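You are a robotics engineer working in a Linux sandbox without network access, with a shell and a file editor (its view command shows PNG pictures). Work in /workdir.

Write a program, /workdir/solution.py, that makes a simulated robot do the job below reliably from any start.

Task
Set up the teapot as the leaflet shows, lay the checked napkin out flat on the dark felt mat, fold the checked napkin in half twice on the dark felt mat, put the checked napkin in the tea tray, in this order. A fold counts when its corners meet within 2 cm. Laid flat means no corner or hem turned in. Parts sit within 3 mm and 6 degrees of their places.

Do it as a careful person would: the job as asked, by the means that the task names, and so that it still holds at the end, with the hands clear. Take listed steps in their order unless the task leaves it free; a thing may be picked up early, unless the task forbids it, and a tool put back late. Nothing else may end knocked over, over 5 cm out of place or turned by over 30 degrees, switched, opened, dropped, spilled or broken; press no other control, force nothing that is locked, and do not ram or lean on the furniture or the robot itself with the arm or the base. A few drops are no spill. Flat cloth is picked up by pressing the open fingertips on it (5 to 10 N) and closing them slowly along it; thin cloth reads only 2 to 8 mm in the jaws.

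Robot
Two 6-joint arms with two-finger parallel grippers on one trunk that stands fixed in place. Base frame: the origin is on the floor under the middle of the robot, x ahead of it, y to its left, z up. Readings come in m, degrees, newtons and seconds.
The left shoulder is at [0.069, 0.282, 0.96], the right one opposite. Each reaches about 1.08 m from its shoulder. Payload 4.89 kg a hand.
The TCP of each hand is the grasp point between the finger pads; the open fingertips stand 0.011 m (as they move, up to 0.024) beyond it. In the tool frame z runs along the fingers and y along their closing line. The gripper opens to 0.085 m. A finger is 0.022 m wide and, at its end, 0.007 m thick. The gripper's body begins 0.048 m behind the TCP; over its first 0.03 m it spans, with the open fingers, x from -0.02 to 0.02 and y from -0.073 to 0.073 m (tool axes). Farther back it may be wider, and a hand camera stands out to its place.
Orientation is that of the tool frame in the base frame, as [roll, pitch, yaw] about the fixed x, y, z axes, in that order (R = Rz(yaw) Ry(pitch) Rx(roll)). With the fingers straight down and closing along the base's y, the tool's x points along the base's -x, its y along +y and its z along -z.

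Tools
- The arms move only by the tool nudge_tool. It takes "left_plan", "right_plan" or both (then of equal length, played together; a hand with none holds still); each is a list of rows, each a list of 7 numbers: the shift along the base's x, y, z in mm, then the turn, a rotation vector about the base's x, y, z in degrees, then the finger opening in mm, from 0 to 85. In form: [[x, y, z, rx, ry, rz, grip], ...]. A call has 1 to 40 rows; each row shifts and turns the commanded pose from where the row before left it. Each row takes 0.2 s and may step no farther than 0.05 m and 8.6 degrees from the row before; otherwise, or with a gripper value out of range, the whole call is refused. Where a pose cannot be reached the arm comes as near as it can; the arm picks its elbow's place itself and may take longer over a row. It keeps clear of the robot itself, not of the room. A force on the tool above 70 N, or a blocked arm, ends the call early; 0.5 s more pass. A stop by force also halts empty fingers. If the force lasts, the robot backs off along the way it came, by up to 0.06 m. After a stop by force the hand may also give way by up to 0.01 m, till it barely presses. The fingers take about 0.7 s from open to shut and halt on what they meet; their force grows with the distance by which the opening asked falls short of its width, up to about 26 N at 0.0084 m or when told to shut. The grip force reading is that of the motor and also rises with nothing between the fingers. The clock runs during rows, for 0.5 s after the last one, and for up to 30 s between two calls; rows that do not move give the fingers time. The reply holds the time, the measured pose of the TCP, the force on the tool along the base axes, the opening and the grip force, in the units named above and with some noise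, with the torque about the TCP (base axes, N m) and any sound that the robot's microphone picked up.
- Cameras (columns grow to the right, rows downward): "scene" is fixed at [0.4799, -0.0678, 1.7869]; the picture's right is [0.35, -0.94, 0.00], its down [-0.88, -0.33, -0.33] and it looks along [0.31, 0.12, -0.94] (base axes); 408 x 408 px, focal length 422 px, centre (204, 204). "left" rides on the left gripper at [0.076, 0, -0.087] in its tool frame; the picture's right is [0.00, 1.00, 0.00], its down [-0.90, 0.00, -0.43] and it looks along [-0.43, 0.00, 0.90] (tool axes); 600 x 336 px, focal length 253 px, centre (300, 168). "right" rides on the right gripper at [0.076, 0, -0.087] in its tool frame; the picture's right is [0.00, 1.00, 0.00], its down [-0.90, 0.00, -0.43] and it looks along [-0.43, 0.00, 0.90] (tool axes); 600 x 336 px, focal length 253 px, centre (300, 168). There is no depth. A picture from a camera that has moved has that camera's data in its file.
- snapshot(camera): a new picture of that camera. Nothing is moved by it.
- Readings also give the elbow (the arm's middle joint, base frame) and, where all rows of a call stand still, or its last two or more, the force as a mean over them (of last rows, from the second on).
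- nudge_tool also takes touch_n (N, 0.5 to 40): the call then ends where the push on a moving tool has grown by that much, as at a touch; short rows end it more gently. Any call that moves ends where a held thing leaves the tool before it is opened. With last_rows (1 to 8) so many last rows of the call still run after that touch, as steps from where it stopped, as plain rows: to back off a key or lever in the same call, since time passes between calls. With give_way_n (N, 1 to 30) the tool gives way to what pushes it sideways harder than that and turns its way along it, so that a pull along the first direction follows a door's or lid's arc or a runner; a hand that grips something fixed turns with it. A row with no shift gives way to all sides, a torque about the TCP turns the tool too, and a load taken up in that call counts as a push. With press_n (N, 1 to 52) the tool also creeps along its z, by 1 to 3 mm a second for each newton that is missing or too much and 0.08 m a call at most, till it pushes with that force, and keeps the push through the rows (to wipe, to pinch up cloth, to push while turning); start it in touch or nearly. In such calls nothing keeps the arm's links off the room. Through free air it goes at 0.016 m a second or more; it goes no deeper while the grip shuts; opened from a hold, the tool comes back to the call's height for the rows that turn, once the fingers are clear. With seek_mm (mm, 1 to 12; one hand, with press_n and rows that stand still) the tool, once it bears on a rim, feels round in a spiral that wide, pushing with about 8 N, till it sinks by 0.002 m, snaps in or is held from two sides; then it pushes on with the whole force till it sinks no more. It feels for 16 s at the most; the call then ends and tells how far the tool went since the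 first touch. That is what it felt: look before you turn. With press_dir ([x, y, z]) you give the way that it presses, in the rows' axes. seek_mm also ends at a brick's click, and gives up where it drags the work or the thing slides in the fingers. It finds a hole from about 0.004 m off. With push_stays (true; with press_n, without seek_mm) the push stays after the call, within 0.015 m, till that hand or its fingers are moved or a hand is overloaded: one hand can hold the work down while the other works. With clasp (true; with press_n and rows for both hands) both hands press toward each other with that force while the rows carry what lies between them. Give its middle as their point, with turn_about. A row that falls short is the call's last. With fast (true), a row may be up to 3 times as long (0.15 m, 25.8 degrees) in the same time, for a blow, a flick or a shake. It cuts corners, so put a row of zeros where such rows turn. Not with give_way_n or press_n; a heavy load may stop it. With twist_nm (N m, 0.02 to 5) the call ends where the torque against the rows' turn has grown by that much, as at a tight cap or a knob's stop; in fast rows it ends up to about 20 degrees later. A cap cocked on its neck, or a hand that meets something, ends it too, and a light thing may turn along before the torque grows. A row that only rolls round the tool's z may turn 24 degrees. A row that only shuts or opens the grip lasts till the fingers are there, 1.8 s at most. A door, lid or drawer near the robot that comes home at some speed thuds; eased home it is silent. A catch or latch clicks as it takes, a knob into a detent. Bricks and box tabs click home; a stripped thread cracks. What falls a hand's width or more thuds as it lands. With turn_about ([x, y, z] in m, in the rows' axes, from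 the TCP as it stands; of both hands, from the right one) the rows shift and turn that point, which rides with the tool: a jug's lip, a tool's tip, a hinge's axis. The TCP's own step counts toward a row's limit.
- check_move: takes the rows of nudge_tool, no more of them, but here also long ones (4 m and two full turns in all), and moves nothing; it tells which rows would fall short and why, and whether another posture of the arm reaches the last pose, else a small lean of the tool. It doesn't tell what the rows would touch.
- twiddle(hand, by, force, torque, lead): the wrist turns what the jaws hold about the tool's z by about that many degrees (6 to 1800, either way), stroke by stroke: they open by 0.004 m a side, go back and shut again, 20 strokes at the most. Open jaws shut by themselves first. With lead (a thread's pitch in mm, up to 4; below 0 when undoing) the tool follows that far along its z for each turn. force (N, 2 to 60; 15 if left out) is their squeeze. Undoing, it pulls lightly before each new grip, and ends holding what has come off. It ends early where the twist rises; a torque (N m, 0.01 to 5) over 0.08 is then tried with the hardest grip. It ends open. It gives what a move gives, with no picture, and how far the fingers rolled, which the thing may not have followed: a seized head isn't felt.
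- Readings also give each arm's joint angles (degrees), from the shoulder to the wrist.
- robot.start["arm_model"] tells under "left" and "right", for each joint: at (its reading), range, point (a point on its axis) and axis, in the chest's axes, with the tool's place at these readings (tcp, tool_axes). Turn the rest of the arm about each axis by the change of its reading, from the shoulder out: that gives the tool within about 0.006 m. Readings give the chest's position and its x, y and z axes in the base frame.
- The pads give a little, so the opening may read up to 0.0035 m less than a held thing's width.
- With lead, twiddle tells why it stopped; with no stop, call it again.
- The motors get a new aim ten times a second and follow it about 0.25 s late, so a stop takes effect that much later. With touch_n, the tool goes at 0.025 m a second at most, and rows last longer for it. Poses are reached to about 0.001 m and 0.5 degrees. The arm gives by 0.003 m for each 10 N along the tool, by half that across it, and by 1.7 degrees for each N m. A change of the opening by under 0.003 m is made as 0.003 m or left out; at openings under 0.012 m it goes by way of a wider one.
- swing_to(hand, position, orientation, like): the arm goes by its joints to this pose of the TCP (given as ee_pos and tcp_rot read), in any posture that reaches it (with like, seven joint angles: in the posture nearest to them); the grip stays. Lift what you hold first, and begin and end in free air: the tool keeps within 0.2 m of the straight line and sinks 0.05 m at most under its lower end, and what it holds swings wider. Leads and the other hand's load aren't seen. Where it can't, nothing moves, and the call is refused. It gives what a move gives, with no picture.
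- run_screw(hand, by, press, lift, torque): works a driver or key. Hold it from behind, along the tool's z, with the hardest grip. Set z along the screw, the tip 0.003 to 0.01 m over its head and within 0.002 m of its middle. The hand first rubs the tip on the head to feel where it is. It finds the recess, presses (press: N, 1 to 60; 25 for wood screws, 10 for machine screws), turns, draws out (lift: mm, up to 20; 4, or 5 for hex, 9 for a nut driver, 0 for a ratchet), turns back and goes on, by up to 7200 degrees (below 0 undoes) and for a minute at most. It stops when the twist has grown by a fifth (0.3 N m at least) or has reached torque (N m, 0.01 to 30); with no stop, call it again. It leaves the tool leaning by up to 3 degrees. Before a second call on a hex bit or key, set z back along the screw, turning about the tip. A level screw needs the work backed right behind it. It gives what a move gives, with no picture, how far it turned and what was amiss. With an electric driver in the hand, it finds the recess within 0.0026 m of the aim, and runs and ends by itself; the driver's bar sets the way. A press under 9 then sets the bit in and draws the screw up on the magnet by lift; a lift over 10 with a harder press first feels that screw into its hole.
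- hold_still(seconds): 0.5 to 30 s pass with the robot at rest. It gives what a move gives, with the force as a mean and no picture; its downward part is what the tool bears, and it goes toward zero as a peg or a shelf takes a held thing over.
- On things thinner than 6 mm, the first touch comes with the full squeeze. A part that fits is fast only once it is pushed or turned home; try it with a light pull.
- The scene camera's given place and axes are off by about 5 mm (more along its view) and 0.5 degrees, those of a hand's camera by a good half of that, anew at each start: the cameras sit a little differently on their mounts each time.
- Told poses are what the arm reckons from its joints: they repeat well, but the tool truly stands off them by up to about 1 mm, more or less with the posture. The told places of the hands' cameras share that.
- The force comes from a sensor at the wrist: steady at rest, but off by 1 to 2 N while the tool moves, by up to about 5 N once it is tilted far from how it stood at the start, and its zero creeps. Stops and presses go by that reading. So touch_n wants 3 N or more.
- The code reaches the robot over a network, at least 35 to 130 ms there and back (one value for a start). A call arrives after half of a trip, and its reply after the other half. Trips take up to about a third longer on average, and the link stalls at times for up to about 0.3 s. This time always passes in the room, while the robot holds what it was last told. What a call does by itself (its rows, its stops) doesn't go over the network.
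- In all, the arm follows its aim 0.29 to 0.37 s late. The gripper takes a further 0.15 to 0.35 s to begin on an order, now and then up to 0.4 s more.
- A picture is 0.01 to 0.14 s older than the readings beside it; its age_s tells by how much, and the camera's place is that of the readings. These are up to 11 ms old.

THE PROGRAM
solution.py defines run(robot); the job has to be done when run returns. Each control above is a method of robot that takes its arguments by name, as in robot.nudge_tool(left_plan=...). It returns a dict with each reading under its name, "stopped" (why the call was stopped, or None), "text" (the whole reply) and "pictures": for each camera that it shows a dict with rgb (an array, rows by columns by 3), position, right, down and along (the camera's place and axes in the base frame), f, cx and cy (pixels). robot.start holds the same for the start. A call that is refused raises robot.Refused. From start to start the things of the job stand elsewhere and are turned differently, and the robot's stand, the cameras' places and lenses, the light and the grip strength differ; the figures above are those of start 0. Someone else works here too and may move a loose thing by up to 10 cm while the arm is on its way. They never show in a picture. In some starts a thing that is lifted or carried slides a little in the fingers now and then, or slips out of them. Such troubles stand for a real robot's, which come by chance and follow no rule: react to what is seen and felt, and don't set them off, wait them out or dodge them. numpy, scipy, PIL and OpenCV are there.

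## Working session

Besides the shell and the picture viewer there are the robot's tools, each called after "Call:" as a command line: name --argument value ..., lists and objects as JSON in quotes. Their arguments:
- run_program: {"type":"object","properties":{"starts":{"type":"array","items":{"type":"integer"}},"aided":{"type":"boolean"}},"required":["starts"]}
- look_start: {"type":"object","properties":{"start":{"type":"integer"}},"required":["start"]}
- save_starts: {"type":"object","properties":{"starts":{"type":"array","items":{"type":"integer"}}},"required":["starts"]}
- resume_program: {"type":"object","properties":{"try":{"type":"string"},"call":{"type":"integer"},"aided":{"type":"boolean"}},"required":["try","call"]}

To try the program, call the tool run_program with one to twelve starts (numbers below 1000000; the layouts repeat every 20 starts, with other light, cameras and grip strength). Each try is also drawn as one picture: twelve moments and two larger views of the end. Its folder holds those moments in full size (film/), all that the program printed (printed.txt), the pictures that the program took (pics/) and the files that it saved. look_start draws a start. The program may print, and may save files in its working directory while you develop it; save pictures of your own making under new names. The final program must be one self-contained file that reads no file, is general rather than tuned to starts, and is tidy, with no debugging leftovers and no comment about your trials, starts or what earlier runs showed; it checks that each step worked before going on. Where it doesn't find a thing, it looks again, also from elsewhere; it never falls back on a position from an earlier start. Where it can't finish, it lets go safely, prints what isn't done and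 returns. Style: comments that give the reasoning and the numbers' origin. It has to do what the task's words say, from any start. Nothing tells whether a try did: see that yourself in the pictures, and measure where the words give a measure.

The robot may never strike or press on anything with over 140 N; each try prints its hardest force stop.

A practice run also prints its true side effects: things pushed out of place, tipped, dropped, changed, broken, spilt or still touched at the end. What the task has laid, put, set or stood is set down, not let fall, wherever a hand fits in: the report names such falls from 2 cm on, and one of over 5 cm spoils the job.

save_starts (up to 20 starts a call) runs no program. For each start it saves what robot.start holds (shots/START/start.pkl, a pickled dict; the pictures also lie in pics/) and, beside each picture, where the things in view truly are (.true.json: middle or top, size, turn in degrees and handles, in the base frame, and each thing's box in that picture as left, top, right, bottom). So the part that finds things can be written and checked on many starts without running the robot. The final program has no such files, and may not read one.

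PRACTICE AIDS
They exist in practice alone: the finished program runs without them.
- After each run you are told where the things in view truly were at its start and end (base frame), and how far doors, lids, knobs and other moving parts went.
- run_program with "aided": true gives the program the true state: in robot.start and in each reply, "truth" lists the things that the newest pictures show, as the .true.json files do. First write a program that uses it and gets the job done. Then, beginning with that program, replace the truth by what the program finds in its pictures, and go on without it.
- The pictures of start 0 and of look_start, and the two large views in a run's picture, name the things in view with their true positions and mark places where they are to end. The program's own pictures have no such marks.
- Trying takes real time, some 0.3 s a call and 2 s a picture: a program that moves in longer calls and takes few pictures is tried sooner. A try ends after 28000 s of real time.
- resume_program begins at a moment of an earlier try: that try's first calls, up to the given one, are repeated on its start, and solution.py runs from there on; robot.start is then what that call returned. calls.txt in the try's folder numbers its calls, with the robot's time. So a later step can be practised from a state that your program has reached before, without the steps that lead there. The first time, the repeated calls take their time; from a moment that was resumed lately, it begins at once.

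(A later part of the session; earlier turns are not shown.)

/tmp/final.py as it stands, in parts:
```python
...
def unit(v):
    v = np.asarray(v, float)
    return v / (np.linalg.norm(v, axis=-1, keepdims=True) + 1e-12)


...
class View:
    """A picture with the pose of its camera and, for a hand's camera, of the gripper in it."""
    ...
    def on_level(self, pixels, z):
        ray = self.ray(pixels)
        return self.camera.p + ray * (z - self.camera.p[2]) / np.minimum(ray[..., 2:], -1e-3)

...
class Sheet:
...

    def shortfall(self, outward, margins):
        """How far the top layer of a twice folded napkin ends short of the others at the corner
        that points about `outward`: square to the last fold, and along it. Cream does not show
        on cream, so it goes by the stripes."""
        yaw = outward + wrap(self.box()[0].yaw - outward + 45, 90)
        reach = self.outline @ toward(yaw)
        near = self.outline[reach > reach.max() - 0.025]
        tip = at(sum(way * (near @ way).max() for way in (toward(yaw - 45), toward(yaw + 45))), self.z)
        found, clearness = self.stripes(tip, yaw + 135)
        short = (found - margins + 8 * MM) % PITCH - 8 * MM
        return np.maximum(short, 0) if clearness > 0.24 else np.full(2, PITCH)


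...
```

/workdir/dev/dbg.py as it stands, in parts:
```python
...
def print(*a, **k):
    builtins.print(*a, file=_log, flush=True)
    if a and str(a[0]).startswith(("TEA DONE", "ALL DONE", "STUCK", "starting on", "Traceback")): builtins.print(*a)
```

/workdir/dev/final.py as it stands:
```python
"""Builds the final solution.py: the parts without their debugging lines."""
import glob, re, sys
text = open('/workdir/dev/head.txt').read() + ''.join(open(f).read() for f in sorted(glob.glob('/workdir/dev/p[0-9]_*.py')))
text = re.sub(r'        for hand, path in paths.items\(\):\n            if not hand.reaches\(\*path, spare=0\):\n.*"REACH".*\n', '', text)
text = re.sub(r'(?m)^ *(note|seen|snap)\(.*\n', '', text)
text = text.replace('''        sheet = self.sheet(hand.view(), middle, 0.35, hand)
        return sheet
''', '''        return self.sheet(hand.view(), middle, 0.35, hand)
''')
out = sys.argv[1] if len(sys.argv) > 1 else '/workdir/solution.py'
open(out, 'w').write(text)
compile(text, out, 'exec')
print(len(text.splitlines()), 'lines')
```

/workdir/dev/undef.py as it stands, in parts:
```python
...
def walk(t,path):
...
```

```bash
cd /workdir/dev; cat p1_core.py
```

```text
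import itertools

import cv2
import numpy as np
from scipy import ndimage
from scipy.interpolate import CubicSpline
from scipy.spatial.transform import Rotation

MM = 0.001
UP = np.array([0.0, 0.0, 1.0])
ROW_S = 0.2                  # duration of one row of nudge_tool
OPEN = 85.0                  # widest opening, mm
TABLE = 0.74                 # a standard table's height; a first guess that the hands' cameras refine


class Stuck(Exception):
    """A step that could not be done; the message says which."""


# ---------------------------------------------------------------- geometry

def unit(v):
    v = np.asarray(v, float)
    return v / (np.linalg.norm(v, axis=-1, keepdims=True) + 1e-12)


def wrap(degrees, period=360.0):
    return (degrees + period / 2) % period - period / 2


def ramp(value, none, full):
    return np.clip((value - none) / (full - none), 0, 1)


def heading(v):
    return np.degrees(np.arctan2(v[1], v[0]))


def toward(degrees):
    return np.array([np.cos(np.radians(degrees)), np.sin(np.radians(degrees)), 0.0])


def at(xy, z):
    return np.array([xy[0], xy[1], z], float)


def apart(a, b):
    """Distance as seen from above."""
    return float(np.hypot(a[0] - b[0], a[1] - b[1]))


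def turned(degrees):
    return Rotation.from_rotvec(np.asarray(degrees, float), degrees=True).as_matrix()


def turn_of(R):
    return Rotation.from_matrix(R).as_rotvec(degrees=True)


class Pose:
    """A rigid frame: origin p and axes R (columns)."""

    def __init__(self, p, R=None):
        self.p = np.array(p, float)
        self.R = np.eye(3) if R is None else R

    def __matmul__(self, other):
        return Pose(self.out(other.p), self.R @ other.R)

    def inverse(self):
        return Pose(-self.p @ self.R, self.R.T)

    def out(self, points):
        return np.asarray(points) @ self.R.T + self.p

    def into(self, points):
        return (np.asarray(points) - self.p) @ self.R

    def moved(self, shift):
        return Pose(self.p + shift, self.R)

    def raised(self, height):
        return self.moved(height * UP)

    @property
    def yaw(self):
        return heading(self.R[:, 0])

    @property
    def tilt(self):
        return np.degrees(np.arccos(np.clip(self.R[2, 2], -1, 1)))


def shifts_within(*limits, step=1.0):
    """A grid of shifts up to these limits along x, y and z (mm), the smallest first."""
    grid = np.array(list(itertools.product(*(np.arange(-limit, limit + step / 2, step) for limit in limits))))
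    return grid[np.argsort(np.linalg.norm(grid, axis=1))] * MM


def upright(p, yaw=0.0):
    return Pose(p, turned(yaw * UP))


FINGERS_DOWN = np.diag([-1.0, 1.0, -1.0])


def tool(p, yaw=0.0, lean=0.0, side=0.0):
    """Tool pose whose camera faces `yaw` and whose fingertips swing `lean` degrees that way.

    Leaning keeps the pads upright; `side` swings the fingertips to the left of `yaw`.
    """
    return Pose(p, turned(yaw * UP) @ turned([0, -lean, 0]) @ turned([side, 0, 0]) @ FINGERS_DOWN)


def yaw_and_swing(pose):
    """Splits a tool's orientation into a roll about the vertical and a swing away from it."""
    x, y, z, w = Rotation.from_matrix(pose.R @ FINGERS_DOWN).as_quat()
    yaw = wrap(2 * np.degrees(np.arctan2(z, w)))
    return yaw, turn_of(pose.R @ FINGERS_DOWN @ turned(-yaw * UP))


def between(a, b, shares):
    """Tool poses from a to b. The roll never passes 180 degrees, where the wrist has its stop."""
    (yaw_a, swing_a), (yaw_b, swing_b) = yaw_and_swing(a), yaw_and_swing(b)
    return [Pose(a.p + s * (b.p - a.p), turned(swing_a + s * (swing_b - swing_a))
                 @ turned((yaw_a + s * (yaw_b - yaw_a)) * UP) @ FINGERS_DOWN) for s in shares]


def swept_angle(a, b):
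    (yaw_a, swing_a), (yaw_b, swing_b) = yaw_and_swing(a), yaw_and_swing(b)
    return np.hypot(yaw_b - yaw_a, np.linalg.norm(swing_b - swing_a))


def tip_reach(opening):
    """How far the fingertips stand beyond the TCP: they ride on 57 mm parallel links,
    which gives the stated 11 mm when open and 24 mm when nearly shut."""
    sideways = 37.6 - (OPEN - opening) / 2
    return min(np.sqrt(57.15 ** 2 - sideways ** 2) - 32.5, 24.0) * MM


def tips_at(point, opening, yaw=0.0, lean=0.0, side=0.0):
    """Tool pose that has the middle between the fingertips at `point`."""
    pose = tool(point, yaw, lean, side)
    return pose.moved(-tip_reach(opening) * pose.R[:, 2])


# The gripper as boxes in the tool frame: (half x, inner y, outer y, from, to), in mm, with y
# counted from the pad's face and the last two from the fingertip back. Measured in the hand
# camera's pictures: pad, its backing, inner link, outer link.
FINGER_BOXES = np.array([(11, 0, 7, 0, 38), (8, 0, 13, 8, 40), (20, -4, 16, 36, 70), (18, 0, 33, 42, 75)]) * MM
BODY_BOXES = np.array([((-20, -40, -80), (20, 40, -48)),        # knuckles, as stated
                       ((-42, -45, -200), (42, 45, -78)),       # housing and wrist
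                       ((55, -24, -125), (105, 24, -72))]) * MM  # camera, with a margin


def gripper_boxes(opening):
    half, tip = opening * MM / 2, tip_reach(opening)
    boxes = []
    for x, inner, outer, start, end in FINGER_BOXES:
        boxes.append([(-x, half + inner, tip - end), (x, half + outer, tip - start)])
        boxes.append([(-x, -half - outer, tip - end), (x, -half - inner, tip - start)])
    return np.concatenate([boxes, BODY_BOXES])


def gripper_points(opening):
    """Points all over the gripper, for clearance checks."""
    grid = np.array(list(itertools.product((0, 0.5, 1), repeat=3)))
    return np.concatenate([low + grid * (high - low) for low, high in gripper_boxes(opening)])


# ---------------------------------------------------------------- pictures

# The hand camera in the tool frame; columns: right, down, along.
CAMERA = Pose([0.07645, 0.0, -0.087], np.array([[0, 1, 0], [-0.90259, 0, -0.4305], [-0.4305, 0, 0.90259]]).T)


def told_pose(picture):
    u, _, vt = np.linalg.svd(np.array([picture["right"], picture["down"], picture["along"]], float).T)
    return Pose(picture["position"], u @ vt)


class View:
    """A picture with the pose of its camera and, for a hand's camera, of the gripper in it."""

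    def __init__(self, picture, camera, gripper=None, opening=OPEN, cast=(0.0, 0.0)):
        self.rgb, self.cast = np.asarray(picture["rgb"]), cast
        self.smooth = cv2.GaussianBlur(self.rgb.astype(np.float32), (0, 0), 0.7)
        self.camera, self.gripper, self.opening = camera, gripper, opening
        self.f = picture["f"]
        self.centre = np.array([picture["cx"], picture["cy"]]) - 0.5
        self.size = np.array(self.rgb.shape[1::-1])
        self.cache = {}

    def pixel(self, points):
        q = self.camera.into(points)
        return q[..., :2] / np.maximum(q[..., 2:], 1e-3) * self.f + self.centre

    def ray(self, pixels):
        flat = (np.asarray(pixels, float) - self.centre) / self.f
        return unit(np.concatenate([flat, np.ones_like(flat[..., :1])], -1) @ self.camera.R.T)

    def on_level(self, pixels, z):
        ray = self.ray(pixels)
        return self.camera.p + ray * (z - self.camera.p[2]) / np.minimum(ray[..., 2:], -1e-3)

    def sample(self, image, pixels):
        """Values of `image` between its pixels; `pixels` has the shape (m, n, 2)."""
        pixels = np.clip(pixels, -9, 9999).astype(np.float32)
        return np.concatenate([cv2.remap(image, part[..., 0], part[..., 1], cv2.INTER_LINEAR,
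                                         borderMode=cv2.BORDER_REPLICATE)
                               for part in np.split(pixels, range(30000, len(pixels), 30000))])

    def tint(self):
        """Per pixel log(red / green) and log(blue / green), less the camera's colour cast."""
        log = np.log(self.smooth + 4)
        return log[..., 0] - log[..., 1] - self.cast[0], log[..., 2] - log[..., 1] - self.cast[1]

    def hidden(self):
        """The pixels that the hand's own fingers cover, and the picture's border."""
        if "hidden" not in self.cache:
            mask = np.pad(np.zeros(self.size[::-1] - 2, np.uint8), 1, constant_values=1)
            if self.gripper is not None:
                for box in gripper_boxes(self.opening)[:-2]:
                    corners = self.pixel(self.gripper.out(list(itertools.product(*box.T))))
                    cv2.fillConvexPoly(mask, cv2.convexHull(corners.round().astype(np.int32)), 1)
            self.cache["hidden"] = mask > 0
        return self.cache["hidden"]

    def colour(self, name):
        """0 to 1 per pixel: how well it fits the named colour; 0.5 where the fingers are.

        Tints against the felt's grey: glaze (-0.36, 0.18), amber glass (0.3, -0.45),
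        tray (0.21, -0.35), table (-0.15, -0.2), wax (0.05, -0.1).
        """
        if name not in self.cache:
            red, blue = self.tint()
            light = self.smooth.mean(2)
            if name == "blue":
                fit = ramp(blue - red, 0.12, 0.25)
            elif name == "warm":
                fit = ramp(red - blue, 0.25, 0.4)
            elif name == "green":
                fit = ramp(np.minimum(-red, -blue), 0.04, 0.1)
            elif name == "grey":
                fit = ramp(np.hypot(red, blue), 0.22, 0.13)
            elif name == "felt":  # lenient, as it is asked before the cast is known
                fit = ramp(light, 120, 95) * ramp(blue - red, 0.52, 0.4) * ramp(blue, -0.12, -0.07)
            elif name == "white":
                fit = ramp(self.smooth.min(2), 135, 175) * ramp(np.hypot(red, blue), 0.32, 0.22)
            else:  # "line": lighter than both its sides and under 12 mm wide
                width = int(self.f * 6 * MM / (self.camera.p[2] - TABLE)) * 2 + 3
                ground = cv2.morphologyEx(light, cv2.MORPH_OPEN, np.ones((width, width)))
                fit = ramp(light / (ground + 1), 1.08, 1.3) * ramp(np.abs(red - blue), 0.25, 0.15)
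            self.cache[name] = np.where(self.hidden(), 0.5, fit).astype(np.float32)
        return self.cache[name]

    def shows(self, points):
        """Which points lie in the picture and not behind the hand's own fingers."""
        pixels = self.pixel(points)
        shown = np.all((pixels > 2) & (pixels < self.size - 3), axis=-1)
        if self.gripper is not None:
            eye = self.gripper.into(self.camera.p)
            way = self.gripper.into(points) - eye + 1e-9
            for low, high in gripper_boxes(self.opening)[:-2]:
                a, b = (low - 0.7 * MM - eye) / way, (high + 0.7 * MM - eye) / way
                enters, leaves = np.minimum(a, b).max(-1), np.maximum(a, b).min(-1)
                shown &= (enters > leaves) | (enters > 1)
        return shown

    def normals(self, points, tangents):
        pixels = self.pixel(points)
        along = unit(self.pixel(points + 0.1 * MM * tangents) - pixels)
        return pixels, np.stack([-along[..., 1], along[..., 0]], -1)

    def edges_near(self, points, tangents, reach):
        """For each model edge point the colour edge nearest across it, within `reach` pixels."""
        pixels, normals = self.normals(points, tangents)
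        along = normals[:, ::-1] * [1, -1]
        steps = np.arange(-reach - 1, reach + 1.01, 0.5)
        line = pixels[:, None] + steps[:, None] * normals[:, None]
        colours = sum(self.sample(self.smooth, line + s * along[:, None]) for s in (-1.5, 0, 1.5)) / 3
        slope = np.linalg.norm(colours[:, 2:] - colours[:, :-2], axis=2)
        inner, steps = slope[:, 1:-1], steps[2:-2]
        peaks = inner * (inner >= slope[:, 2:]) * (inner >= slope[:, :-2])
        # The root keeps a strong edge nearby from drowning a weaker one in the right place.
        best = (np.sqrt(peaks) * np.exp(-0.5 * (steps / reach) ** 2)).argmax(1)
        rows = np.arange(len(best))
        a, b, c = (slope[rows, best + k] for k in range(3))
        offset = steps[best] + np.clip(0.25 * (a - c) / np.minimum(a - 2 * b + c, -1e-6), -0.5, 0.5)
        return pixels + offset[:, None] * normals, normals, peaks[rows, best] > 5.0  # grain stays under 5

    def edge_strength(self, pixels, normals, blur):
        """0 to 1: how clearly an edge runs across `normals` at `pixels`, give or take `blur` pixels."""
        if blur not in self.cache:
            gx, gy = (cv2.Sobel(self.smooth, cv2.CV_32F, *d, scale=1 / 8) for d in ((1, 0), (0, 1)))
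            tensor = np.dstack([(gx * gx).sum(2), 2 * (gx * gy).sum(2), (gy * gy).sum(2)])
            tensor /= tensor[..., :1] + tensor[..., 2:] + 10.0 ** 2  # 10 levels a pixel count half
            self.cache[blur] = cv2.GaussianBlur(tensor, (0, 0), blur)
        tensor = self.sample(self.cache[blur], pixels)
        nx, ny = normals[..., 0], normals[..., 1]
        lead = (tensor[..., 0] - tensor[..., 2]) * (nx * nx - ny * ny) + 2 * tensor[..., 1] * nx * ny
        return np.maximum(lead, 0)


def segments(ends, count):
    """Points and tangents spread over straight edges given by their ends."""
    a, b = ends[:, None, 0], ends[:, None, 1]
    points = a + (np.arange(count)[:, None] + 0.5) / count * (b - a)
    return points.reshape(-1, 3), np.repeat(unit(b - a)[:, 0], count, axis=0)


def fit_pose(view, outline, pose, spread, reaches):
    """Moves a model until its edges lie on the picture's.

    outline(pose) gives the visible edge points and tangents in the model's frame. `spread`
    says how far the pose may be off (3 shifts in mm, 3 turns in degrees; 0 pins it).
    Returns the pose and the share of the edge that was found within a pixel.
    """
    spread = np.asarray(spread, float) * [MM, MM, MM, 1, 1, 1]
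    free = np.flatnonzero(spread)

    def posed(x):
        change = np.zeros(6)
        change[free] = x * spread[free]
        return Pose(pose.p + change[:3], turned(change[3:]) @ pose.R)

    x, share = np.zeros(len(free)), 0.0
    for reach in reaches:
        now = posed(x)
        points, tangents = outline(now)
        if len(points) < 12:
            return now, 0.0
        edges, normals, found = view.edges_near(now.out(points), tangents @ now.R.T, reach)

        def gaps(x):
            return ((view.pixel(posed(x).out(points)) - edges) * normals).sum(1)

        gap = gaps(x)
        slope = np.stack([(gaps(x + 0.01 * e) - gap) / 0.01 for e in np.eye(len(x))], 1)
        step = np.zeros(len(x))
        for _ in range(6):
            # Neighbouring points err alike, so each counts as if it were 1.5 pixels off.
            weight = found / (1 + ((gap + slope @ step) / (reach / 3)) ** 2) / 1.5 ** 2
            step = -np.linalg.solve(slope.T @ (slope * weight[:, None]) + np.eye(len(x)), slope.T @ (weight * gap) + x)
        x = x + step
        share = np.mean(found & (np.abs(gap + slope @ step) < 1.0))
    return posed(x), share


# Edges of the open right-hand finger in the tool frame (mm), measured with a camera that
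# had been calibrated from many viewpoints. The other finger is their mirror image.
FINGER_EDGES = np.array([
    [(11.5, 48.9, -25), (11.5, 48.9, 3)], [(11.3, 44.0, -25), (11.3, 44.0, 3)],
    [(-10.8, 42.65, -25), (-10.8, 42.65, 5)], [(5, 42.2, 9.5), (-6, 42.2, 9.5)],
    [(11, 48.2, -26.7), (11, 44.6, -26.7)], [(11.2, 48.0, 7.2), (11.2, 44.0, 7.2)],
    [(17.5, 66.7, -54), (17.5, 67.9, -44.6)], [(6.4, 66.1, -32.4), (6.4, 61, -30.6)],
    [(7.9, 55.4, -22), (7.9, 55.4, -12)]]) * MM


def camera_on_tool(pictures):
    """Where a hand's camera truly sits, from the open fingers in its pictures.

    The told mount is some 3 mm off, and the parts fit with 1 mm to spare. The mean of
    several pictures keeps the fingers sharp and washes the background out.
    """
    mean = dict(pictures[0], rgb=np.mean([p["rgb"] for p in pictures], axis=0))
    view = View(mean, Pose(np.zeros(3)))
    points, tangents = segments(np.concatenate([FINGER_EDGES, FINGER_EDGES * [1, -1, 1]]), 10)
    told = CAMERA.inverse()
    shifts = shifts_within(8, 8, 13.6, step=0.8)
    pixels, normals = view.normals(told.out(points) + shifts[:, None], tangents @ told.R.T)
    rough = told.moved(shifts[view.edge_strength(pixels, normals, 1.0).mean(1).argmax()])
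    pose, share = fit_pose(view, lambda _: (points, tangents), rough, (3, 3, 3, 0.4, 0.4, 0.4), (2.5, 2, 1.5, 1.5))
    return pose.inverse(), share


# ---------------------------------------------------------------- the arms

class Hand:
    """One arm: its readings, what it can reach, its moves and its camera."""

    def __init__(self, rig, name):
        self.rig, self.name = rig, name
        self.side = 1 if name == "left" else -1
        self.grip = OPEN
        self.mount, self.cast = CAMERA, (0.0, 0.0)
        start = rig.reading
        # The camera's told place and the tool's differ by a steady fraction of a millimetre.
        # Everything is measured through the camera, so its version is the one to go by.
        self.bias = (told_pose(start["pictures"][name]) @ CAMERA.inverse()).p - start[name + "_ee_pos"]
        model = start["arm_model"][name]
        point, axis = np.array(model["point"]), np.array(model["axis"])

        def span(a, b):
            return np.linalg.norm(np.cross(point[b] - point[a], axis[1]))

        self.base = point[0] + start["chest position"]
        self.upper, self.fore, self.wrist = span(1, 3), span(3, 4), abs((point[6] - point[5]) @ axis[5])
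        self.inset = abs((point[5] - point[0]) @ axis[1])
        self.length = abs((model["tcp"] - point[5]) @ axis[6])

    @property
    def pose(self):
        reading = self.rig.reading
        return Pose(reading[self.name + "_ee_pos"] + self.bias,
                    Rotation.from_euler("xyz", reading[self.name + "_tcp_rot"], degrees=True).as_matrix())

    @property
    def opening(self):
        return self.rig.reading[self.name + "_grip_width"] / MM

    @property
    def force(self):
        return np.array(self.rig.reading[self.name + "_contact_force"])

    def slack(self, pose):
        """By how much the arm could stretch further at this pose; below 0 it is out of reach."""
        fingers = pose.R[:, 2]
        wrist = pose.p - self.length * fingers - self.base
        azimuth = heading(wrist) + self.side * np.degrees(np.arcsin(self.inset / max(apart(wrist, (0, 0)), 0.2)))
        across = toward(azimuth + 90)
        stretch = np.linalg.norm(wrist - (wrist @ across) * across - self.wrist * unit(np.cross(fingers, across)))
        if abs(yaw_and_swing(pose)[0] - azimuth) > 160:  # the last joint stops at 175 degrees
            return -1.0
        return self.upper + self.fore - stretch

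    def reaches(self, *poses, spare=4 * MM):
        return all(self.slack(pose) > spare for pose in poses)

    def go(self, *poses, **how):
        return self.rig.go({self: poses}, **how)

    def settle(self, pose, within=0.3 * MM):
        """A move ends up to 1 mm off; short moves after it take that out."""
        for _ in range(3):
            if np.linalg.norm(self.pose.p - pose.p) < within and swept_angle(self.pose, pose) < 0.3:
                break
            self.go(pose, speed=0.02, rest=1)

        self.rig.set_grips({self: opening})

    def picture(self):
        return self.rig.robot.snapshot(camera=self.name)["pictures"][self.name]

    def view(self, picture=None):
        picture = picture or self.picture()
        gripper = told_pose(picture) @ CAMERA.inverse()
        return View(picture, gripper @ self.mount, gripper, self.opening, self.cast)


def reachable(hand, poses):
    """The first of the poses that the hand reaches with 15 mm to spare, else the nearest."""
    return max(poses, key=lambda pose: min(hand.slack(pose), 15 * MM))


class Rig:
    """The robot: turns lists of tool poses into rows and keeps the newest readings."""

    def __init__(self, robot):
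        self.robot, self.reading, self.cast = robot, robot.start, (0.0, 0.0)
        self.left, self.right = self.hands = Hand(self, "left"), Hand(self, "right")

    def nudge(self, plans, **options):
        """Plays rows, 40 to a call. Returns why the robot stopped early, or None."""
        for first in range(0, len(next(iter(plans.values()))), 40):
            rows = {hand.name + "_plan": np.asarray(plan, float)[first:first + 40].tolist()
                    for hand, plan in plans.items()}
            self.reading = self.robot.nudge_tool(**rows, **options)
            if self.reading["stopped"]:
                return self.reading["stopped"]
        return None

    def go(self, paths, speed=0.2, spin=35.0, rest=0, **options):
        """Takes each hand through its poses, all in step. speed: m/s, spin: degrees/s."""
        paths = {hand: [hand.pose, *poses] for hand, poses in paths.items()}
        seconds = np.max([[max(np.linalg.norm(b.p - a.p) / speed, swept_angle(a, b) / spin)
                           for a, b in zip(poses, poses[1:])] for poses in paths.values()], axis=0)
        clock = np.r_[0, np.cumsum(seconds + 1e-6)]
        ticks = np.interp(np.linspace(0, clock[-1], int(np.ceil(clock[-1] / ROW_S)) + 1), clock, range(len(clock)))
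        plans = {}
        for hand, poses in paths.items():
            legs = np.minimum(ticks.astype(int), len(poses) - 2)
            stops = [between(poses[leg], poses[leg + 1], [tick - leg])[0] for leg, tick in zip(legs, ticks)]
            plans[hand] = [[*(b.p - a.p) / MM, *turn_of(b.R @ a.R.T), hand.grip] for a, b in zip(stops, stops[1:])]
            plans[hand] += [[0] * 6 + [hand.grip]] * rest
        return self.nudge(plans, **options)

    def set_grips(self, openings):
        for hand, opening in openings.items():
            hand.grip = float(np.clip(opening, 0, OPEN))
        return self.nudge({hand: [[0] * 6 + [hand.grip]] * 2 for hand in openings})

    def scene(self):
        picture = self.robot.snapshot(camera="scene")["pictures"]["scene"]
        return View(picture, told_pose(picture), cast=self.cast)
```

```bash
cd /workdir/dev; cat p3_table.py
```

```text
# ---------------------------------------------------------------- what stands where

PARTS = (GLASS, TEALIGHT, CROSS, POT, INFUSER, LID)  # in the leaflet's order


class Table:
    """Knows where things stand, finds them again, and moves the hands safely among them."""

    def __init__(self, rig):
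        self.rig = rig
        self.place = {}                      # thing -> its pose when last seen
        self.level = {}                      # hand -> height of the felt as that arm reckons it
        self.scene_shift = np.zeros(3)       # what the scene camera's findings are off by
        self.front = 0.0                     # x of the table's near edge

    # -- surveying

    def parked(self, hand):
        """Beside and in front of the table, out of the scene camera's sight lines."""
        return tool((hand.base[0] + 0.36, hand.base[1] + hand.side * 0.03, hand.base[2] + 0.05))

    def park(self, *hands):
        for hand in hands or self.rig.hands:
            if np.linalg.norm(hand.pose.p - self.parked(hand).p) > 0.02:
                self.travel(hand, self.parked(hand))

    def scene(self):
        view = self.rig.scene()
        view.camera = view.camera.moved(self.scene_shift)
        return view

    def overviews(self):
        """Pictures of the whole table: the scene camera's, then the hands' from high up."""
        yield self.scene()
        for hand in self.rig.right, self.rig.left:
            hand.go(tool((self.parked(hand).p[0] + 0.15, hand.base[1] / 2, TABLE + 0.4), 0, 25), rest=1)
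            view = hand.view()
            hand.go(self.parked(hand))
            yield view

    def fixture(self, thing, low, high, z):
        """Finds the mat or the tray between the corners low and high."""
        for view in self.overviews():
            for pose, score in thing.candidates(view, low, high, z, 1):
                if score > 0.3:
                    return thing.fit(view, pose, (10, 10, 0, 0, 0, 5))[0]
        raise Stuck(f"the {thing.name} is not to be seen")

    def survey(self):
        """Calibrates the cameras and finds mat, tray, warmer and the loose parts."""
        rig = self.rig
        rig.go({hand: [self.parked(hand)] for hand in rig.hands})
        rough = self.fixture(MAT, (0.5, -0.6), (1.1, 0.6), TABLE + MAT_THICK * MM)
        rig.cast = colour_cast(self.scene(), rough)
        for hand in rig.hands:
            self.place[MAT] = self.calibrate(hand, rough)
        middle = self.place[MAT].p
        self.scene_shift = at(middle - rough.p, 0)
        self.front = middle[0] - (MAT_HALF + 35) * MM
        self.place[TRAY] = self.fixture(TRAY, middle - (0.3, 0.7, 0), middle + (0.3, 0.7, 0), TABLE)
        view = self.scene()
        for thing in (WARMER, *PARTS):
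            self.spot(thing, view)

    def calibrate(self, hand, mat):
        """Looks at the mat from two sides: the fingers tell the camera's mount, the mat's
        edges (a 36 cm square) its place and height, the felt the colour cast."""
        pictures = [self.rig.robot.start["pictures"][hand.name]]
        for yaw, back, lean in ((-20, 0.12, 0), (-50, 0.17, 15)):
            hand.go(tool(mat.p - back * toward(hand.side * yaw) + 0.24 * UP, hand.side * yaw, lean), rest=1)
            pictures.append(hand.picture())
        hand.go(self.parked(hand))
        mount, share = camera_on_tool(pictures)
        if share > 0.5:
            hand.mount = mount
        views = [hand.view(picture) for picture in pictures[1:]]
        # The scene camera may be 2 cm off, and the tray's edge runs that near the mat's.
        fits = [max((MAT.fit(view, mat.moved(shift), (15, 15, 5, 0, 0, 3), reaches=(12, 8, 4, 2, 1.5, 1.5))
                     for shift in shifts_within(18, 18, 0, step=18)), key=lambda fit: fit[1])[0] for view in views]
        mat = upright(np.mean([fit.p for fit in fits], axis=0), fits[0].yaw)
        hand.cast = colour_cast(views[0], mat)
        self.level[hand] = mat.p[2]
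        note("cal", hand.name, share, mount.p - CAMERA.p, [f.p for f in fits], hand.cast)
        return mat

    def ground(self, xy, hand=None):
        """Height of what lies under xy: felt, tray or bare table."""
        felt = self.level[hand or self.rig.right]
        if np.all(np.abs(self.place[TRAY].into(at(xy, 0))[:2]) < TRAY_INSIDE * MM):
            return felt + (TRAY_FLOOR - MAT_THICK) * MM
        if np.all(np.abs(self.place[MAT].into(at(xy, 0))[:2]) < MAT_HALF * MM):
            return felt
        return felt - MAT_THICK * MM

    def spot(self, thing, view):
        """Looks for a thing in a scene picture, first where it last was. Tells whether it was found."""
        middle, last = self.place[MAT].p, self.place.get(thing)
        # Wood is as warm as amber glass, and the leaflet's drawings are as blue as the warmer.
        least = 0.7 if thing is GLASS else 0.45
        if last:
            for pose, score in thing.candidates(view, last.p - 0.008, last.p + 0.008, middle[2], 1):
                if score > least and abs(wrap(pose.yaw - last.yaw, 90 if thing is CROSS else 180)) * thing.turns < 10:
                    return True
        for pose, score in thing.candidates(view, middle - (0.25, 0.65, 0), middle + (0.25, 0.6, 0), middle[2], 8):
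            if score > least and (thing is not WARMER or self.ground(pose.p) > self.ground(middle)):
                self.place[thing] = upright(at(pose.p, self.ground(pose.p)), pose.yaw)
                return True
        return False

    def others(self, thing):
        return [(other, pose) for other, pose in self.place.items() if other is not thing and other.solid.any()]

    def measure(self, thing, view, near, radius, z=None):
        """The thing's exact pose in a hand's picture, searched within `radius` of `near`, or None."""
        best, best_share = None, 0.55
        for rough, score in thing.candidates(view, near - radius, near + radius, near[2] if z is None else z, 3):
            if score < 0.2 or best_share > 0.75:
                break
            for flip in (0, 180) if thing is POT else (0,):  # from afar, spout and handle look alike
                pose, share = thing.fit(view, upright(rough.p, rough.yaw + flip), (5, 5, 2, 3, 3, 5 * thing.turns),
                                        self.others(thing), reaches=(6, 4, 2.5, 1.5, 1.5))
                if share > best_share:
                    best, best_share = pose, share
        note("measure", thing.name, None if best is None else (best.p, best.yaw, best.tilt), best_share)
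        return best

    def refit(self, thing, view, poses):
        """The exact pose of a thing that stands about as one of the poses does, or None."""
        pose, share = thing.seek(view, poses, (2, 2, 2, 3, 3, 3 * thing.turns), self.others(thing))
        note("refit", thing.name, (pose.p - poses[0].p) / MM, turn_of(pose.R @ poses[0].R.T), share)
        return pose if share > 0.45 else None

    def search(self, thing):
        """Looks the table over with the hands' cameras for a thing that the scene camera does not show."""
        middle = self.place[MAT].p
        for hand, aside in ((self.rig.right, 0.0), (self.rig.right, -0.28), (self.rig.left, 0.12), (self.rig.left, 0.35)):
            for ahead in (-0.1, 0.08):
                spot = middle + (ahead, aside, 0)
                self.travel(hand, tool(spot + (-0.05, 0, 0.17), 0, 5))
                view = hand.view()
                pose = self.measure(thing, view, spot, 0.2, self.ground(spot, hand))
                if pose:
                    self.place[thing] = pose
                    return
            self.park(hand)
        raise Stuck(f"the {thing.name} is not to be found")

    # -- keeping clear

    def posts(self, skip=()):
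        return np.concatenate([thing.posts_at(pose) for thing, pose in self.place.items() if thing not in skip])

    def clearance(self, points, posts):
        """Least distance from the points to the posts, or to the leaflet that leans back
        from about 8 cm behind the mat."""
        middle = self.place[MAT].p
        leaflet = middle[0] + (MAT_HALF + 70) * MM + 0.4 * (points[:, 2] - middle[2]) - points[:, 0]
        low, high = points.min(0) - 0.1, points.max(0) + 0.1
        posts = posts[np.all((posts[:, :2] > low[:2]) & (posts[:, :2] < high[:2]), axis=1)]
        gaps = np.maximum(np.linalg.norm(points[:, None, :2] - posts[:, :2], axis=2) - posts[:, 2],
                          points[:, None, 2] - posts[:, 3])
        return min(gaps.min(initial=0.1), leaflet.min())

    def route(self, start, via, goal, points, posts, margin):
        """Poses from start by way of `via` to goal, each raised as far as the posts ask, and those raises."""
        run = np.cumsum([0, apart(start.p, via), apart(via, goal.p) + 1e-6])
        shares = np.linspace(0, 1, int(max(run[2] / 0.015, swept_angle(start, goal) / 6, abs(start.p[2] - goal.p[2]) / 0.02)) + 2)
        poses = between(start, goal, shares)
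        raises = []
        for pose, share in zip(poses, shares):
            pose.p[:2] = [np.interp(share * run[2], run, corners) for corners in zip(start.p[:2], via, goal.p[:2])]
            spots = pose.out(points)
            near = posts[np.linalg.norm(posts[:, :2] - pose.p[:2], axis=1) < 0.2 + posts[:, 2]]
            over = np.linalg.norm(spots[:, None, :2] - near[:, :2], axis=2) < near[:, 2] + margin
            raises.append((near[:, 3] + 0.6 * margin - spots[:, 2:])[over].max(initial=0))
        # The arm rounds corners, so it climbs two steps early and not much steeper than 45 degrees.
        steps = np.abs(np.subtract.outer(*[np.arange(len(poses))] * 2))
        raises = (np.array(raises) - 0.02 * np.maximum(steps - 1, 0)).max(1)
        return [pose.raised(height) for pose, height in zip(poses, raises)], raises

    def travel(self, hand, goal, load=None, skip=(), land=True):
        """Goes to `goal` over or round what stands about; without `land` it stays above what is there.

        A load (points in the tool frame) goes by the lowest way, so that it does not fall far
        if it slips, and slowly over things: stretching out at 0.1 m/s, the arm sags by up to 1 cm.
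        Returns why the move stopped early, or None.
        """
        start, posts, points = hand.pose, self.posts(skip), gripper_points(hand.opening)
        vias, margin, speed = [start.p[:2]], 25 * MM, 0.22
        if load is not None:
            points, margin, speed = np.concatenate([points, load]), 22 * MM, 0.08
            middle, way = (start.p + goal.p) / 2, goal.p - start.p
            vias += [(middle + along * way + aside * unit(np.cross(UP, way)))[:2]
                     for along in (-0.5, -0.25, 0, 0.25, 0.5) for aside in (-0.18, -0.12, -0.06, 0.06, 0.12, 0.18)]

        def cost(route):
            poses, raises = route
            lengths = np.linalg.norm(np.diff([pose.p for pose in poses], axis=0), axis=1)
            beyond = min(pose.p[0] for pose in poses) < min(start.p[0], goal.p[0], self.front + 0.04) - 0.01
            return lengths @ (1 + (raises[1:] / 0.025) ** 2) + 10 * beyond + 10 * (not hand.reaches(*poses, spare=0))

        poses, raises = min((self.route(start, via, goal, points, posts, margin) for via in vias), key=cost)
        legs = [[poses[0]]] * bool(raises[0] > 3 * MM) + [poses[1:]] + [[goal]] * bool(land and raises[-1] > 0)
        for leg in legs:
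            stopped = hand.go(*leg, speed=0.05 if load is not None and raises.any() else speed)
            if stopped:
                return stopped
        return None
```

```bash
cd /workdir/dev; python - <<'EOF'
old=open('../dev_bak_098/p5_sheet.py').read()
s=open('p5_sheet.py').read()
s+=old[old.index('\n    def shortfall('):]
open('p5_sheet.py','w').write(s)
s=open('p1_core.py').read()
a='''    def on_level(self, pixels, z):
        ray = self.ray(pixels)
        return self.camera.p + ray * (z - self.camera.p[2]) / np.minimum(ray[..., 2:], -1e-3)

'''
b='''    @property
    def force(self):
        return np.array(self.rig.reading[self.name + "_contact_force"])

'''
assert a in s and b in s
s=s.replace(a,'').replace(b,'')
open('p1_core.py','w').write(s)
open('dbg.py','a').write('''
def _on_level(self, pixels, z):
    ray = self.ray(pixels)
    return self.camera.p + ray * (z - self.camera.p[2]) / np.minimum(ray[..., 2:], -1e-3)
View.on_level = _on_level
''')
EOF
grep -n "\.ray(" p*.py; python final.py; python undef.py ../solution.py; diff ../dev_bak_096/p5_sheet.py p5_sheet.py; diff ../dev_bak_096/p6_napkin.py p6_napkin.py; grep -n -i "trial\|start [0-9]\|debug\|truth\|note(\|snap(\|seen(" ../solution.py; python - <<'EOF'
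import ast,re
s=open('/workdir/solution.py').read()
t=ast.parse(s)
for n in ast.walk(t):
    if isinstance(n,(ast.FunctionDef,ast.ClassDef)) and len(re.findall(r'\b'+n.name+r'\b',s))<2: print('unused',n.name)
for n in t.body:
    if isinstance(n,ast.Assign):
        for x in ast.walk(n.targets[0]):
            if isinstance(x,ast.Name) and len(re.findall(r'\b'+x.id+r'\b',s))<2: print('unused',x.id)
# unused locals
for f in ast.walk(t):
    if isinstance(f,ast.FunctionDef):
        st={x.id for x in ast.walk(f) if isinstance(x,ast.Name) and isinstance(x.ctx,ast.Store)}|{a.arg for a in f.args.args}
        ld={x.id for x in ast.walk(f) if isinstance(x,ast.Name) and isinstance(x.ctx,ast.Load)}
        u=st-ld-{'_','self'}
        if u: print(f.name,u)
EOF
```

```text
2130 lines
unused local .yaw_and_swing x
unused local .yaw_and_swing y
unused local .between yaw_a
unused local .between swing_a
unused local .between yaw_b
unused local .between swing_b
unused local .gripper_points grid
unused param .View.sample image
unused local .Rig.nudge first
unused param .Rig.go speed
unused param .Rig.go spin
unused param .resampled step
unused local .resampled run
unused local .Thing.edges along
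unused local .Thing.seek tangents
unused param .all_round points
unused param .spokes z
unused param .spokes beside
unused param .Table.others thing
unused param .Table.posts skip
unused local .Table.route share
unused local .Table.travel middle
unused local .Table.travel way
unused param .about pose
unused local .TeaSet.measure_warmer points
unused local .TeaSet.measure_warmer tangents
unused local .TeaSet.plan points
unused local .TeaSet.in_hand swings
unused local .TeaSet.in_hand grip
unused local .TeaSet.follow far
unused local .TeaSet.insert swing
unused param .Sheet.hems_meet index
unused param .Sheet.hems_meet start
unused param .Sheet.hems_meet end
unused param .Napkin.press rows
unused local .Napkin.pinch drift
unused local .Napkin.drag count
unused local .Napkin.drag rest
unused local .Napkin.is_open corners
unused local .Napkin.hang pose
unused local .Napkin.hang inward
unused local .Napkin.hang leg
unused param .Napkin.drape.through place
unused param .Napkin.drape.through stops
unused local .Napkin.nip step
unused def ray
no such attr? self PATTERNS 1407
no such attr? self STEPS 1405
no such attr? self STEPS 1405
109,110c109,111
<         """Whether an open napkin shows all four tips. Blur and curl take up to 8 mm off one."""
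<         return max(map(self.bluntness, self.square())) < 8.5 * MM
---
>         """Whether an open napkin shows all four tips. Blur and curl take up to 8 mm off one; seen
>         from the robot's side, a far tip that stands up seems 2 mm longer than a near one."""
>         return all(self.bluntness(corner) < most * MM for corner, most in zip(self.square(), (8.5, 8.5, 6.5, 6.5)))
93c93
<         note("feel", hand.name, self.table.level[hand] / MM, tips(hand)[2] / MM, hand.force, hand.opening)
---
>         note("feel", hand.name, self.table.level[hand] / MM, tips(hand)[2] / MM, hand.opening)
149c149
<     def unpinch(self, hands, span):
---
>     def unpinch(self, hand, span):
151,155c151,154
<         self.rig.nudge({hand: [[0] * 7] * 5 + [[0] * 6 + [width] for width in (*range(13, span, 4), span, span)]
<                         for hand in hands}, press_n=4, press_dir=[0, 0, -1])
<         for hand in hands:
<             hand.grip = span
<         self.rig.go({hand: [backed(hand.pose, 0.06)] for hand in hands}, speed=0.1)
---
>         self.rig.nudge({hand: [[0] * 7] * 5 + [[0] * 6 + [width] for width in (*range(13, span, 4), span, span)]},
>                        press_n=4, press_dir=[0, 0, -1])
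>         hand.grip = span
>         hand.go(backed(hand.pose, 0.06), speed=0.1)
250,260c249,255
<     def diagonal(self, hand, sheet, corner, *insets):
<         """Where the shut fingertips go to bear on an open napkin's diagonal, so far from the tip."""
<         tip = sheet.tip(corner)
<         inward = unit(sheet.middle - tip)
<         if tip[0] > sheet.middle[0]:  # leaning fingers bear on their near edge
<             tip = tip + 9 * MM * unit(at(tip - hand.base, 0))
<         return [tip + inset * inward for inset in insets]
< 
<     def sweep(self, sheet, corners):
<         """Each hand brushes outward over its corner, 4 mm above the felt, and then presses on the
<         tip. That lays back a tip that is turned in or stands up."""
---
>     def sweep(self, sheet, corners, way):
>         """Each hand brushes outward over its near (-1) or far (1) corner, 4 mm above the felt, and
>         then presses on it. That lays back a tip that is turned in or stands up.
> 
>         Tips crease about 14 mm in. Upright fingertips iron that out by covering it; the far ones
>         lean and bear on their near edge alone, so they press on the tip itself.
>         """
263c258,263
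<             paths[hand] = [pose.raised(4 * MM) for pose in self.along(hand, self.diagonal(hand, sheet, corner, 0.038, 0.003))]
---
>             tip = sheet.tip(corner)
>             inward = unit(sheet.middle - tip)
>             if way > 0:
>                 tip = tip + 9 * MM * unit(at(tip - hand.base, 0))
>             line = tip + 38 * MM * inward, tip + (3 if way > 0 else 12) * MM * inward
>             paths[hand] = [pose.raised(4 * MM) for pose in self.along(hand, line)]
267c267
<         self.press(paths, 6)
---
>         self.press(paths, 9)
277c277
<         return sheet.share > 0.955 and gap < 13 * MM and inside
---
>         return sheet.share > 0.945 and gap < 13 * MM and inside
288c288
<         for way, least in zip((-1, 1) * 4, (0.55, 0.7, 0.88, 0.92, 0.93, 0.94, 0.95, 0.95)):
---
>         for way, least in zip((-1, 1) * 4, (0.55, 0.7, 0.88, 0.92, 0.93, 0.94, 0.945, 0.945)):
294,295c294,295
<                 for pair in corners[:2], corners[2:]:
<                     self.sweep(sheet, pair)
---
>                 self.sweep(sheet, corners[:2], -1)
>                 self.sweep(sheet, corners[2:], 1)
486,487c486,487
<         frame, half = sheet.box()
<         note("folded?", half * 2, sheet.share, frame.yaw, frame.p)
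---
>         half = sheet.box()[1]
>         note("folded?", half * 2, sheet.share, sheet.box()[0].yaw, sheet.box()[0].p)
492,494d491
<     def halved(self, middle):
<         return self.folded(middle, 0.36, NAPKIN / 2, NAPKIN, 9 * MM)
< 
516c513,516
<         return self.halved(middle)
---
>         sheet = self.folded(middle, 0.36, NAPKIN / 2, NAPKIN, 9 * MM)
>         if not all(sheet.extreme(sheet.outline @ toward(self.slant + turn)).score for turn in (45, -45)):
>             raise Setback("a corner has turned in")
>         return sheet
535c535
<         """Fingertips on top move only the top layer; it lags them by 1 to 4 mm."""
---
>         """Fingertips on top move only the top layer; it lags them by about 5 mm."""
547a548
>         left, right = self.hands
553,568c554,568
<         bites = {self.right: (fold + 5 * MM * np.cross(UP, across), heading(across), 48, 10, 5.5 * MM),
<                  self.left: (hem, heading(-across), 48, 17, 1.5 * MM)}
<         hands = list(bites)
<         # Both hems read over 2.2 mm; a ridge that reads under 1.8 mm lies at the pads' very end.
<         for again, least in enumerate([(1.8, 2.2), (1.8, 2.2), (1.4, 1.9)]):
<             if again:
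<                 self.unpinch(hands, 48)
<             self.pinch({hand: self.on_edge(hand, *bites[hand]) for hand in hands}, 48, press=5)
<             snap("f2", "left", "right")
<             hands = [hand for hand, width in zip(bites, least) if hand.opening < width]
<             if not hands:
<                 # The nearer to the robot's middle line, the better both hands reach.
<                 middle = self.mat.p - (0, 0.045 + 0.3 * self.mat.p[1], 0)
<                 self.drape(middle, 0)
<                 return self.quartered(middle)
<         raise Setback("the two layers could not be pinched up together")
---
>         bite = fold + 5 * MM * np.cross(UP, across), heading(across), 48, 10, 5.5 * MM
>         self.pinch({right: self.on_edge(right, *bite), left: self.on_edge(left, hem, heading(-across), 48, 17, 1.5 * MM)}, 48, 5)
>         snap("f2", "left", "right")
>         # Both hems read over 2.2 mm. A miss there shifts the layers, so only the fold is tried again:
>         # a ridge that reads under 1.8 mm lies at the pads' very end.
>         for _ in range(2):
>             if left.opening > 2.2 and right.opening < 1.8:
>                 self.unpinch(right, 48)
>                 self.pinch({right: self.on_edge(right, *bite)}, 48, 5)
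>         if left.opening < 2.2 or right.opening < 1.4:
>             raise Setback("the two layers could not be pinched up together")
>         # The nearer to the robot's middle line, the better both hands reach.
>         middle = self.mat.p - (0, 0.045 + 0.3 * self.mat.p[1], 0)
>         self.drape(middle, 0)
>         return self.quartered(middle)
592c592
<         return self.shut(hand) and 1.8 < hand.opening < 8  # less is the top layer alone, more is a jam
---
>         return self.shut(hand) and 2.6 < hand.opening < 8  # less is the outer layer alone, more is a jam
601c601
<         hand, depth, stroked = self.right, 15 * MM, False
---
>         hand, depth, stroked, thin = self.right, 15 * MM, False, 0
604c604,606
<             if aside > MEET + 4 * MM:  # drawing it along takes out 4 mm of that at the most
---
>             # Drawing it along takes out 4 mm at the most. An outer layer that keeps coming up alone
>             # is slack at the fold, so it falls short underneath, where no camera sees it.
>             if aside > MEET + 4 * MM or thin == 2:
617a620
>                 thin += self.holds(hand)
unused __matmul__
unused ray
yaw_and_swing {'y', 'x'}
```

```bash
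cd /workdir/dev; grep -n '#\|"""' p2_things.py | cut -c1-170
```

```text
3:# ---------------------------------------------------------------- the things and how to find them
4:# Sizes are in mm, measured in calibrated close-ups. A thing's frame has its origin in the
5:# middle of its foot and z up; the pot's x runs toward its handle.
24:    """A smooth (r, z) line through the corners, in steps of 0.05 mm."""
31:    """The shape and colours of something rigid.
37:    """
45:        self.solid = np.zeros((200, 140), np.uint8)  # half-millimetre cells, z by r
56:        """Which points this thing hides from the eye, all in its own frame."""
66:        """Points and tangents of the edges and silhouettes that face the eye, in its own frame."""
92:        """The edges that show in a picture; `others` are (thing, pose) pairs that may hide some."""
100:        """The highlight along a glazed tube passes for its edge, so several turns are tried."""
106:        """Fits from the first of the poses and, if that leaves doubt, from those others that
107:        have the most edges under them. Returns the best pose and its share, as fit_pose does."""
119:        """0 to 1 for each of the places: how well the colours there fit this thing."""
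135:        """The likeliest upright poses with the foot at height z, between the corners low and high."""
138:        first, colour, _ = self.probes[0]  # the first probe does not depend on the turn: a quick sieve
150:    """The points and their copies at each quarter turn."""
155:    """Points along the four arms of the cross, or that far beside them."""
168:               bars=all_round([[(50.3, y, 44), (55.3, y, 44)] for y in (3.7, -3.7)]),  # the notches
228:    """The tint that a camera gives the grey felt."""
```

```bash
cd /workdir/dev; python - <<'EOF'
s=open('p1_core.py').read()
a='''    def ray(self, pixels):
        flat = (np.asarray(pixels, float) - self.centre) / self.f
        return unit(np.concatenate([flat, np.ones_like(flat[..., :1])], -1) @ self.camera.R.T)

'''
assert a in s
s=s.replace(a,'').replace('''    x, y, z, w = Rotation''','''    _, _, z, w = Rotation''')
open('p1_core.py','w').write(s)
open('dbg.py','a').write('''
def _ray(self, pixels):
    flat = (np.asarray(pixels, float) - self.centre) / self.f
    return unit(np.concatenate([flat, np.ones_like(flat[..., :1])], -1) @ self.camera.R.T)
View.ray = _ray
''')
EOF
python final.py; python undef.py ../solution.py | grep -v "unused local\|unused param"; cd ..; python -c "import solution"; grep -n "\.ray\|on_level\|\.force\b\|set_back\|bare_hem\|TIP_BITES" solution.py; cp solution.py final_099.py; cp -r dev dev_bak_099
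```

```text
2126 lines
no such attr? self PATTERNS 1403
no such attr? self STEPS 1401
no such attr? self STEPS 1401
```

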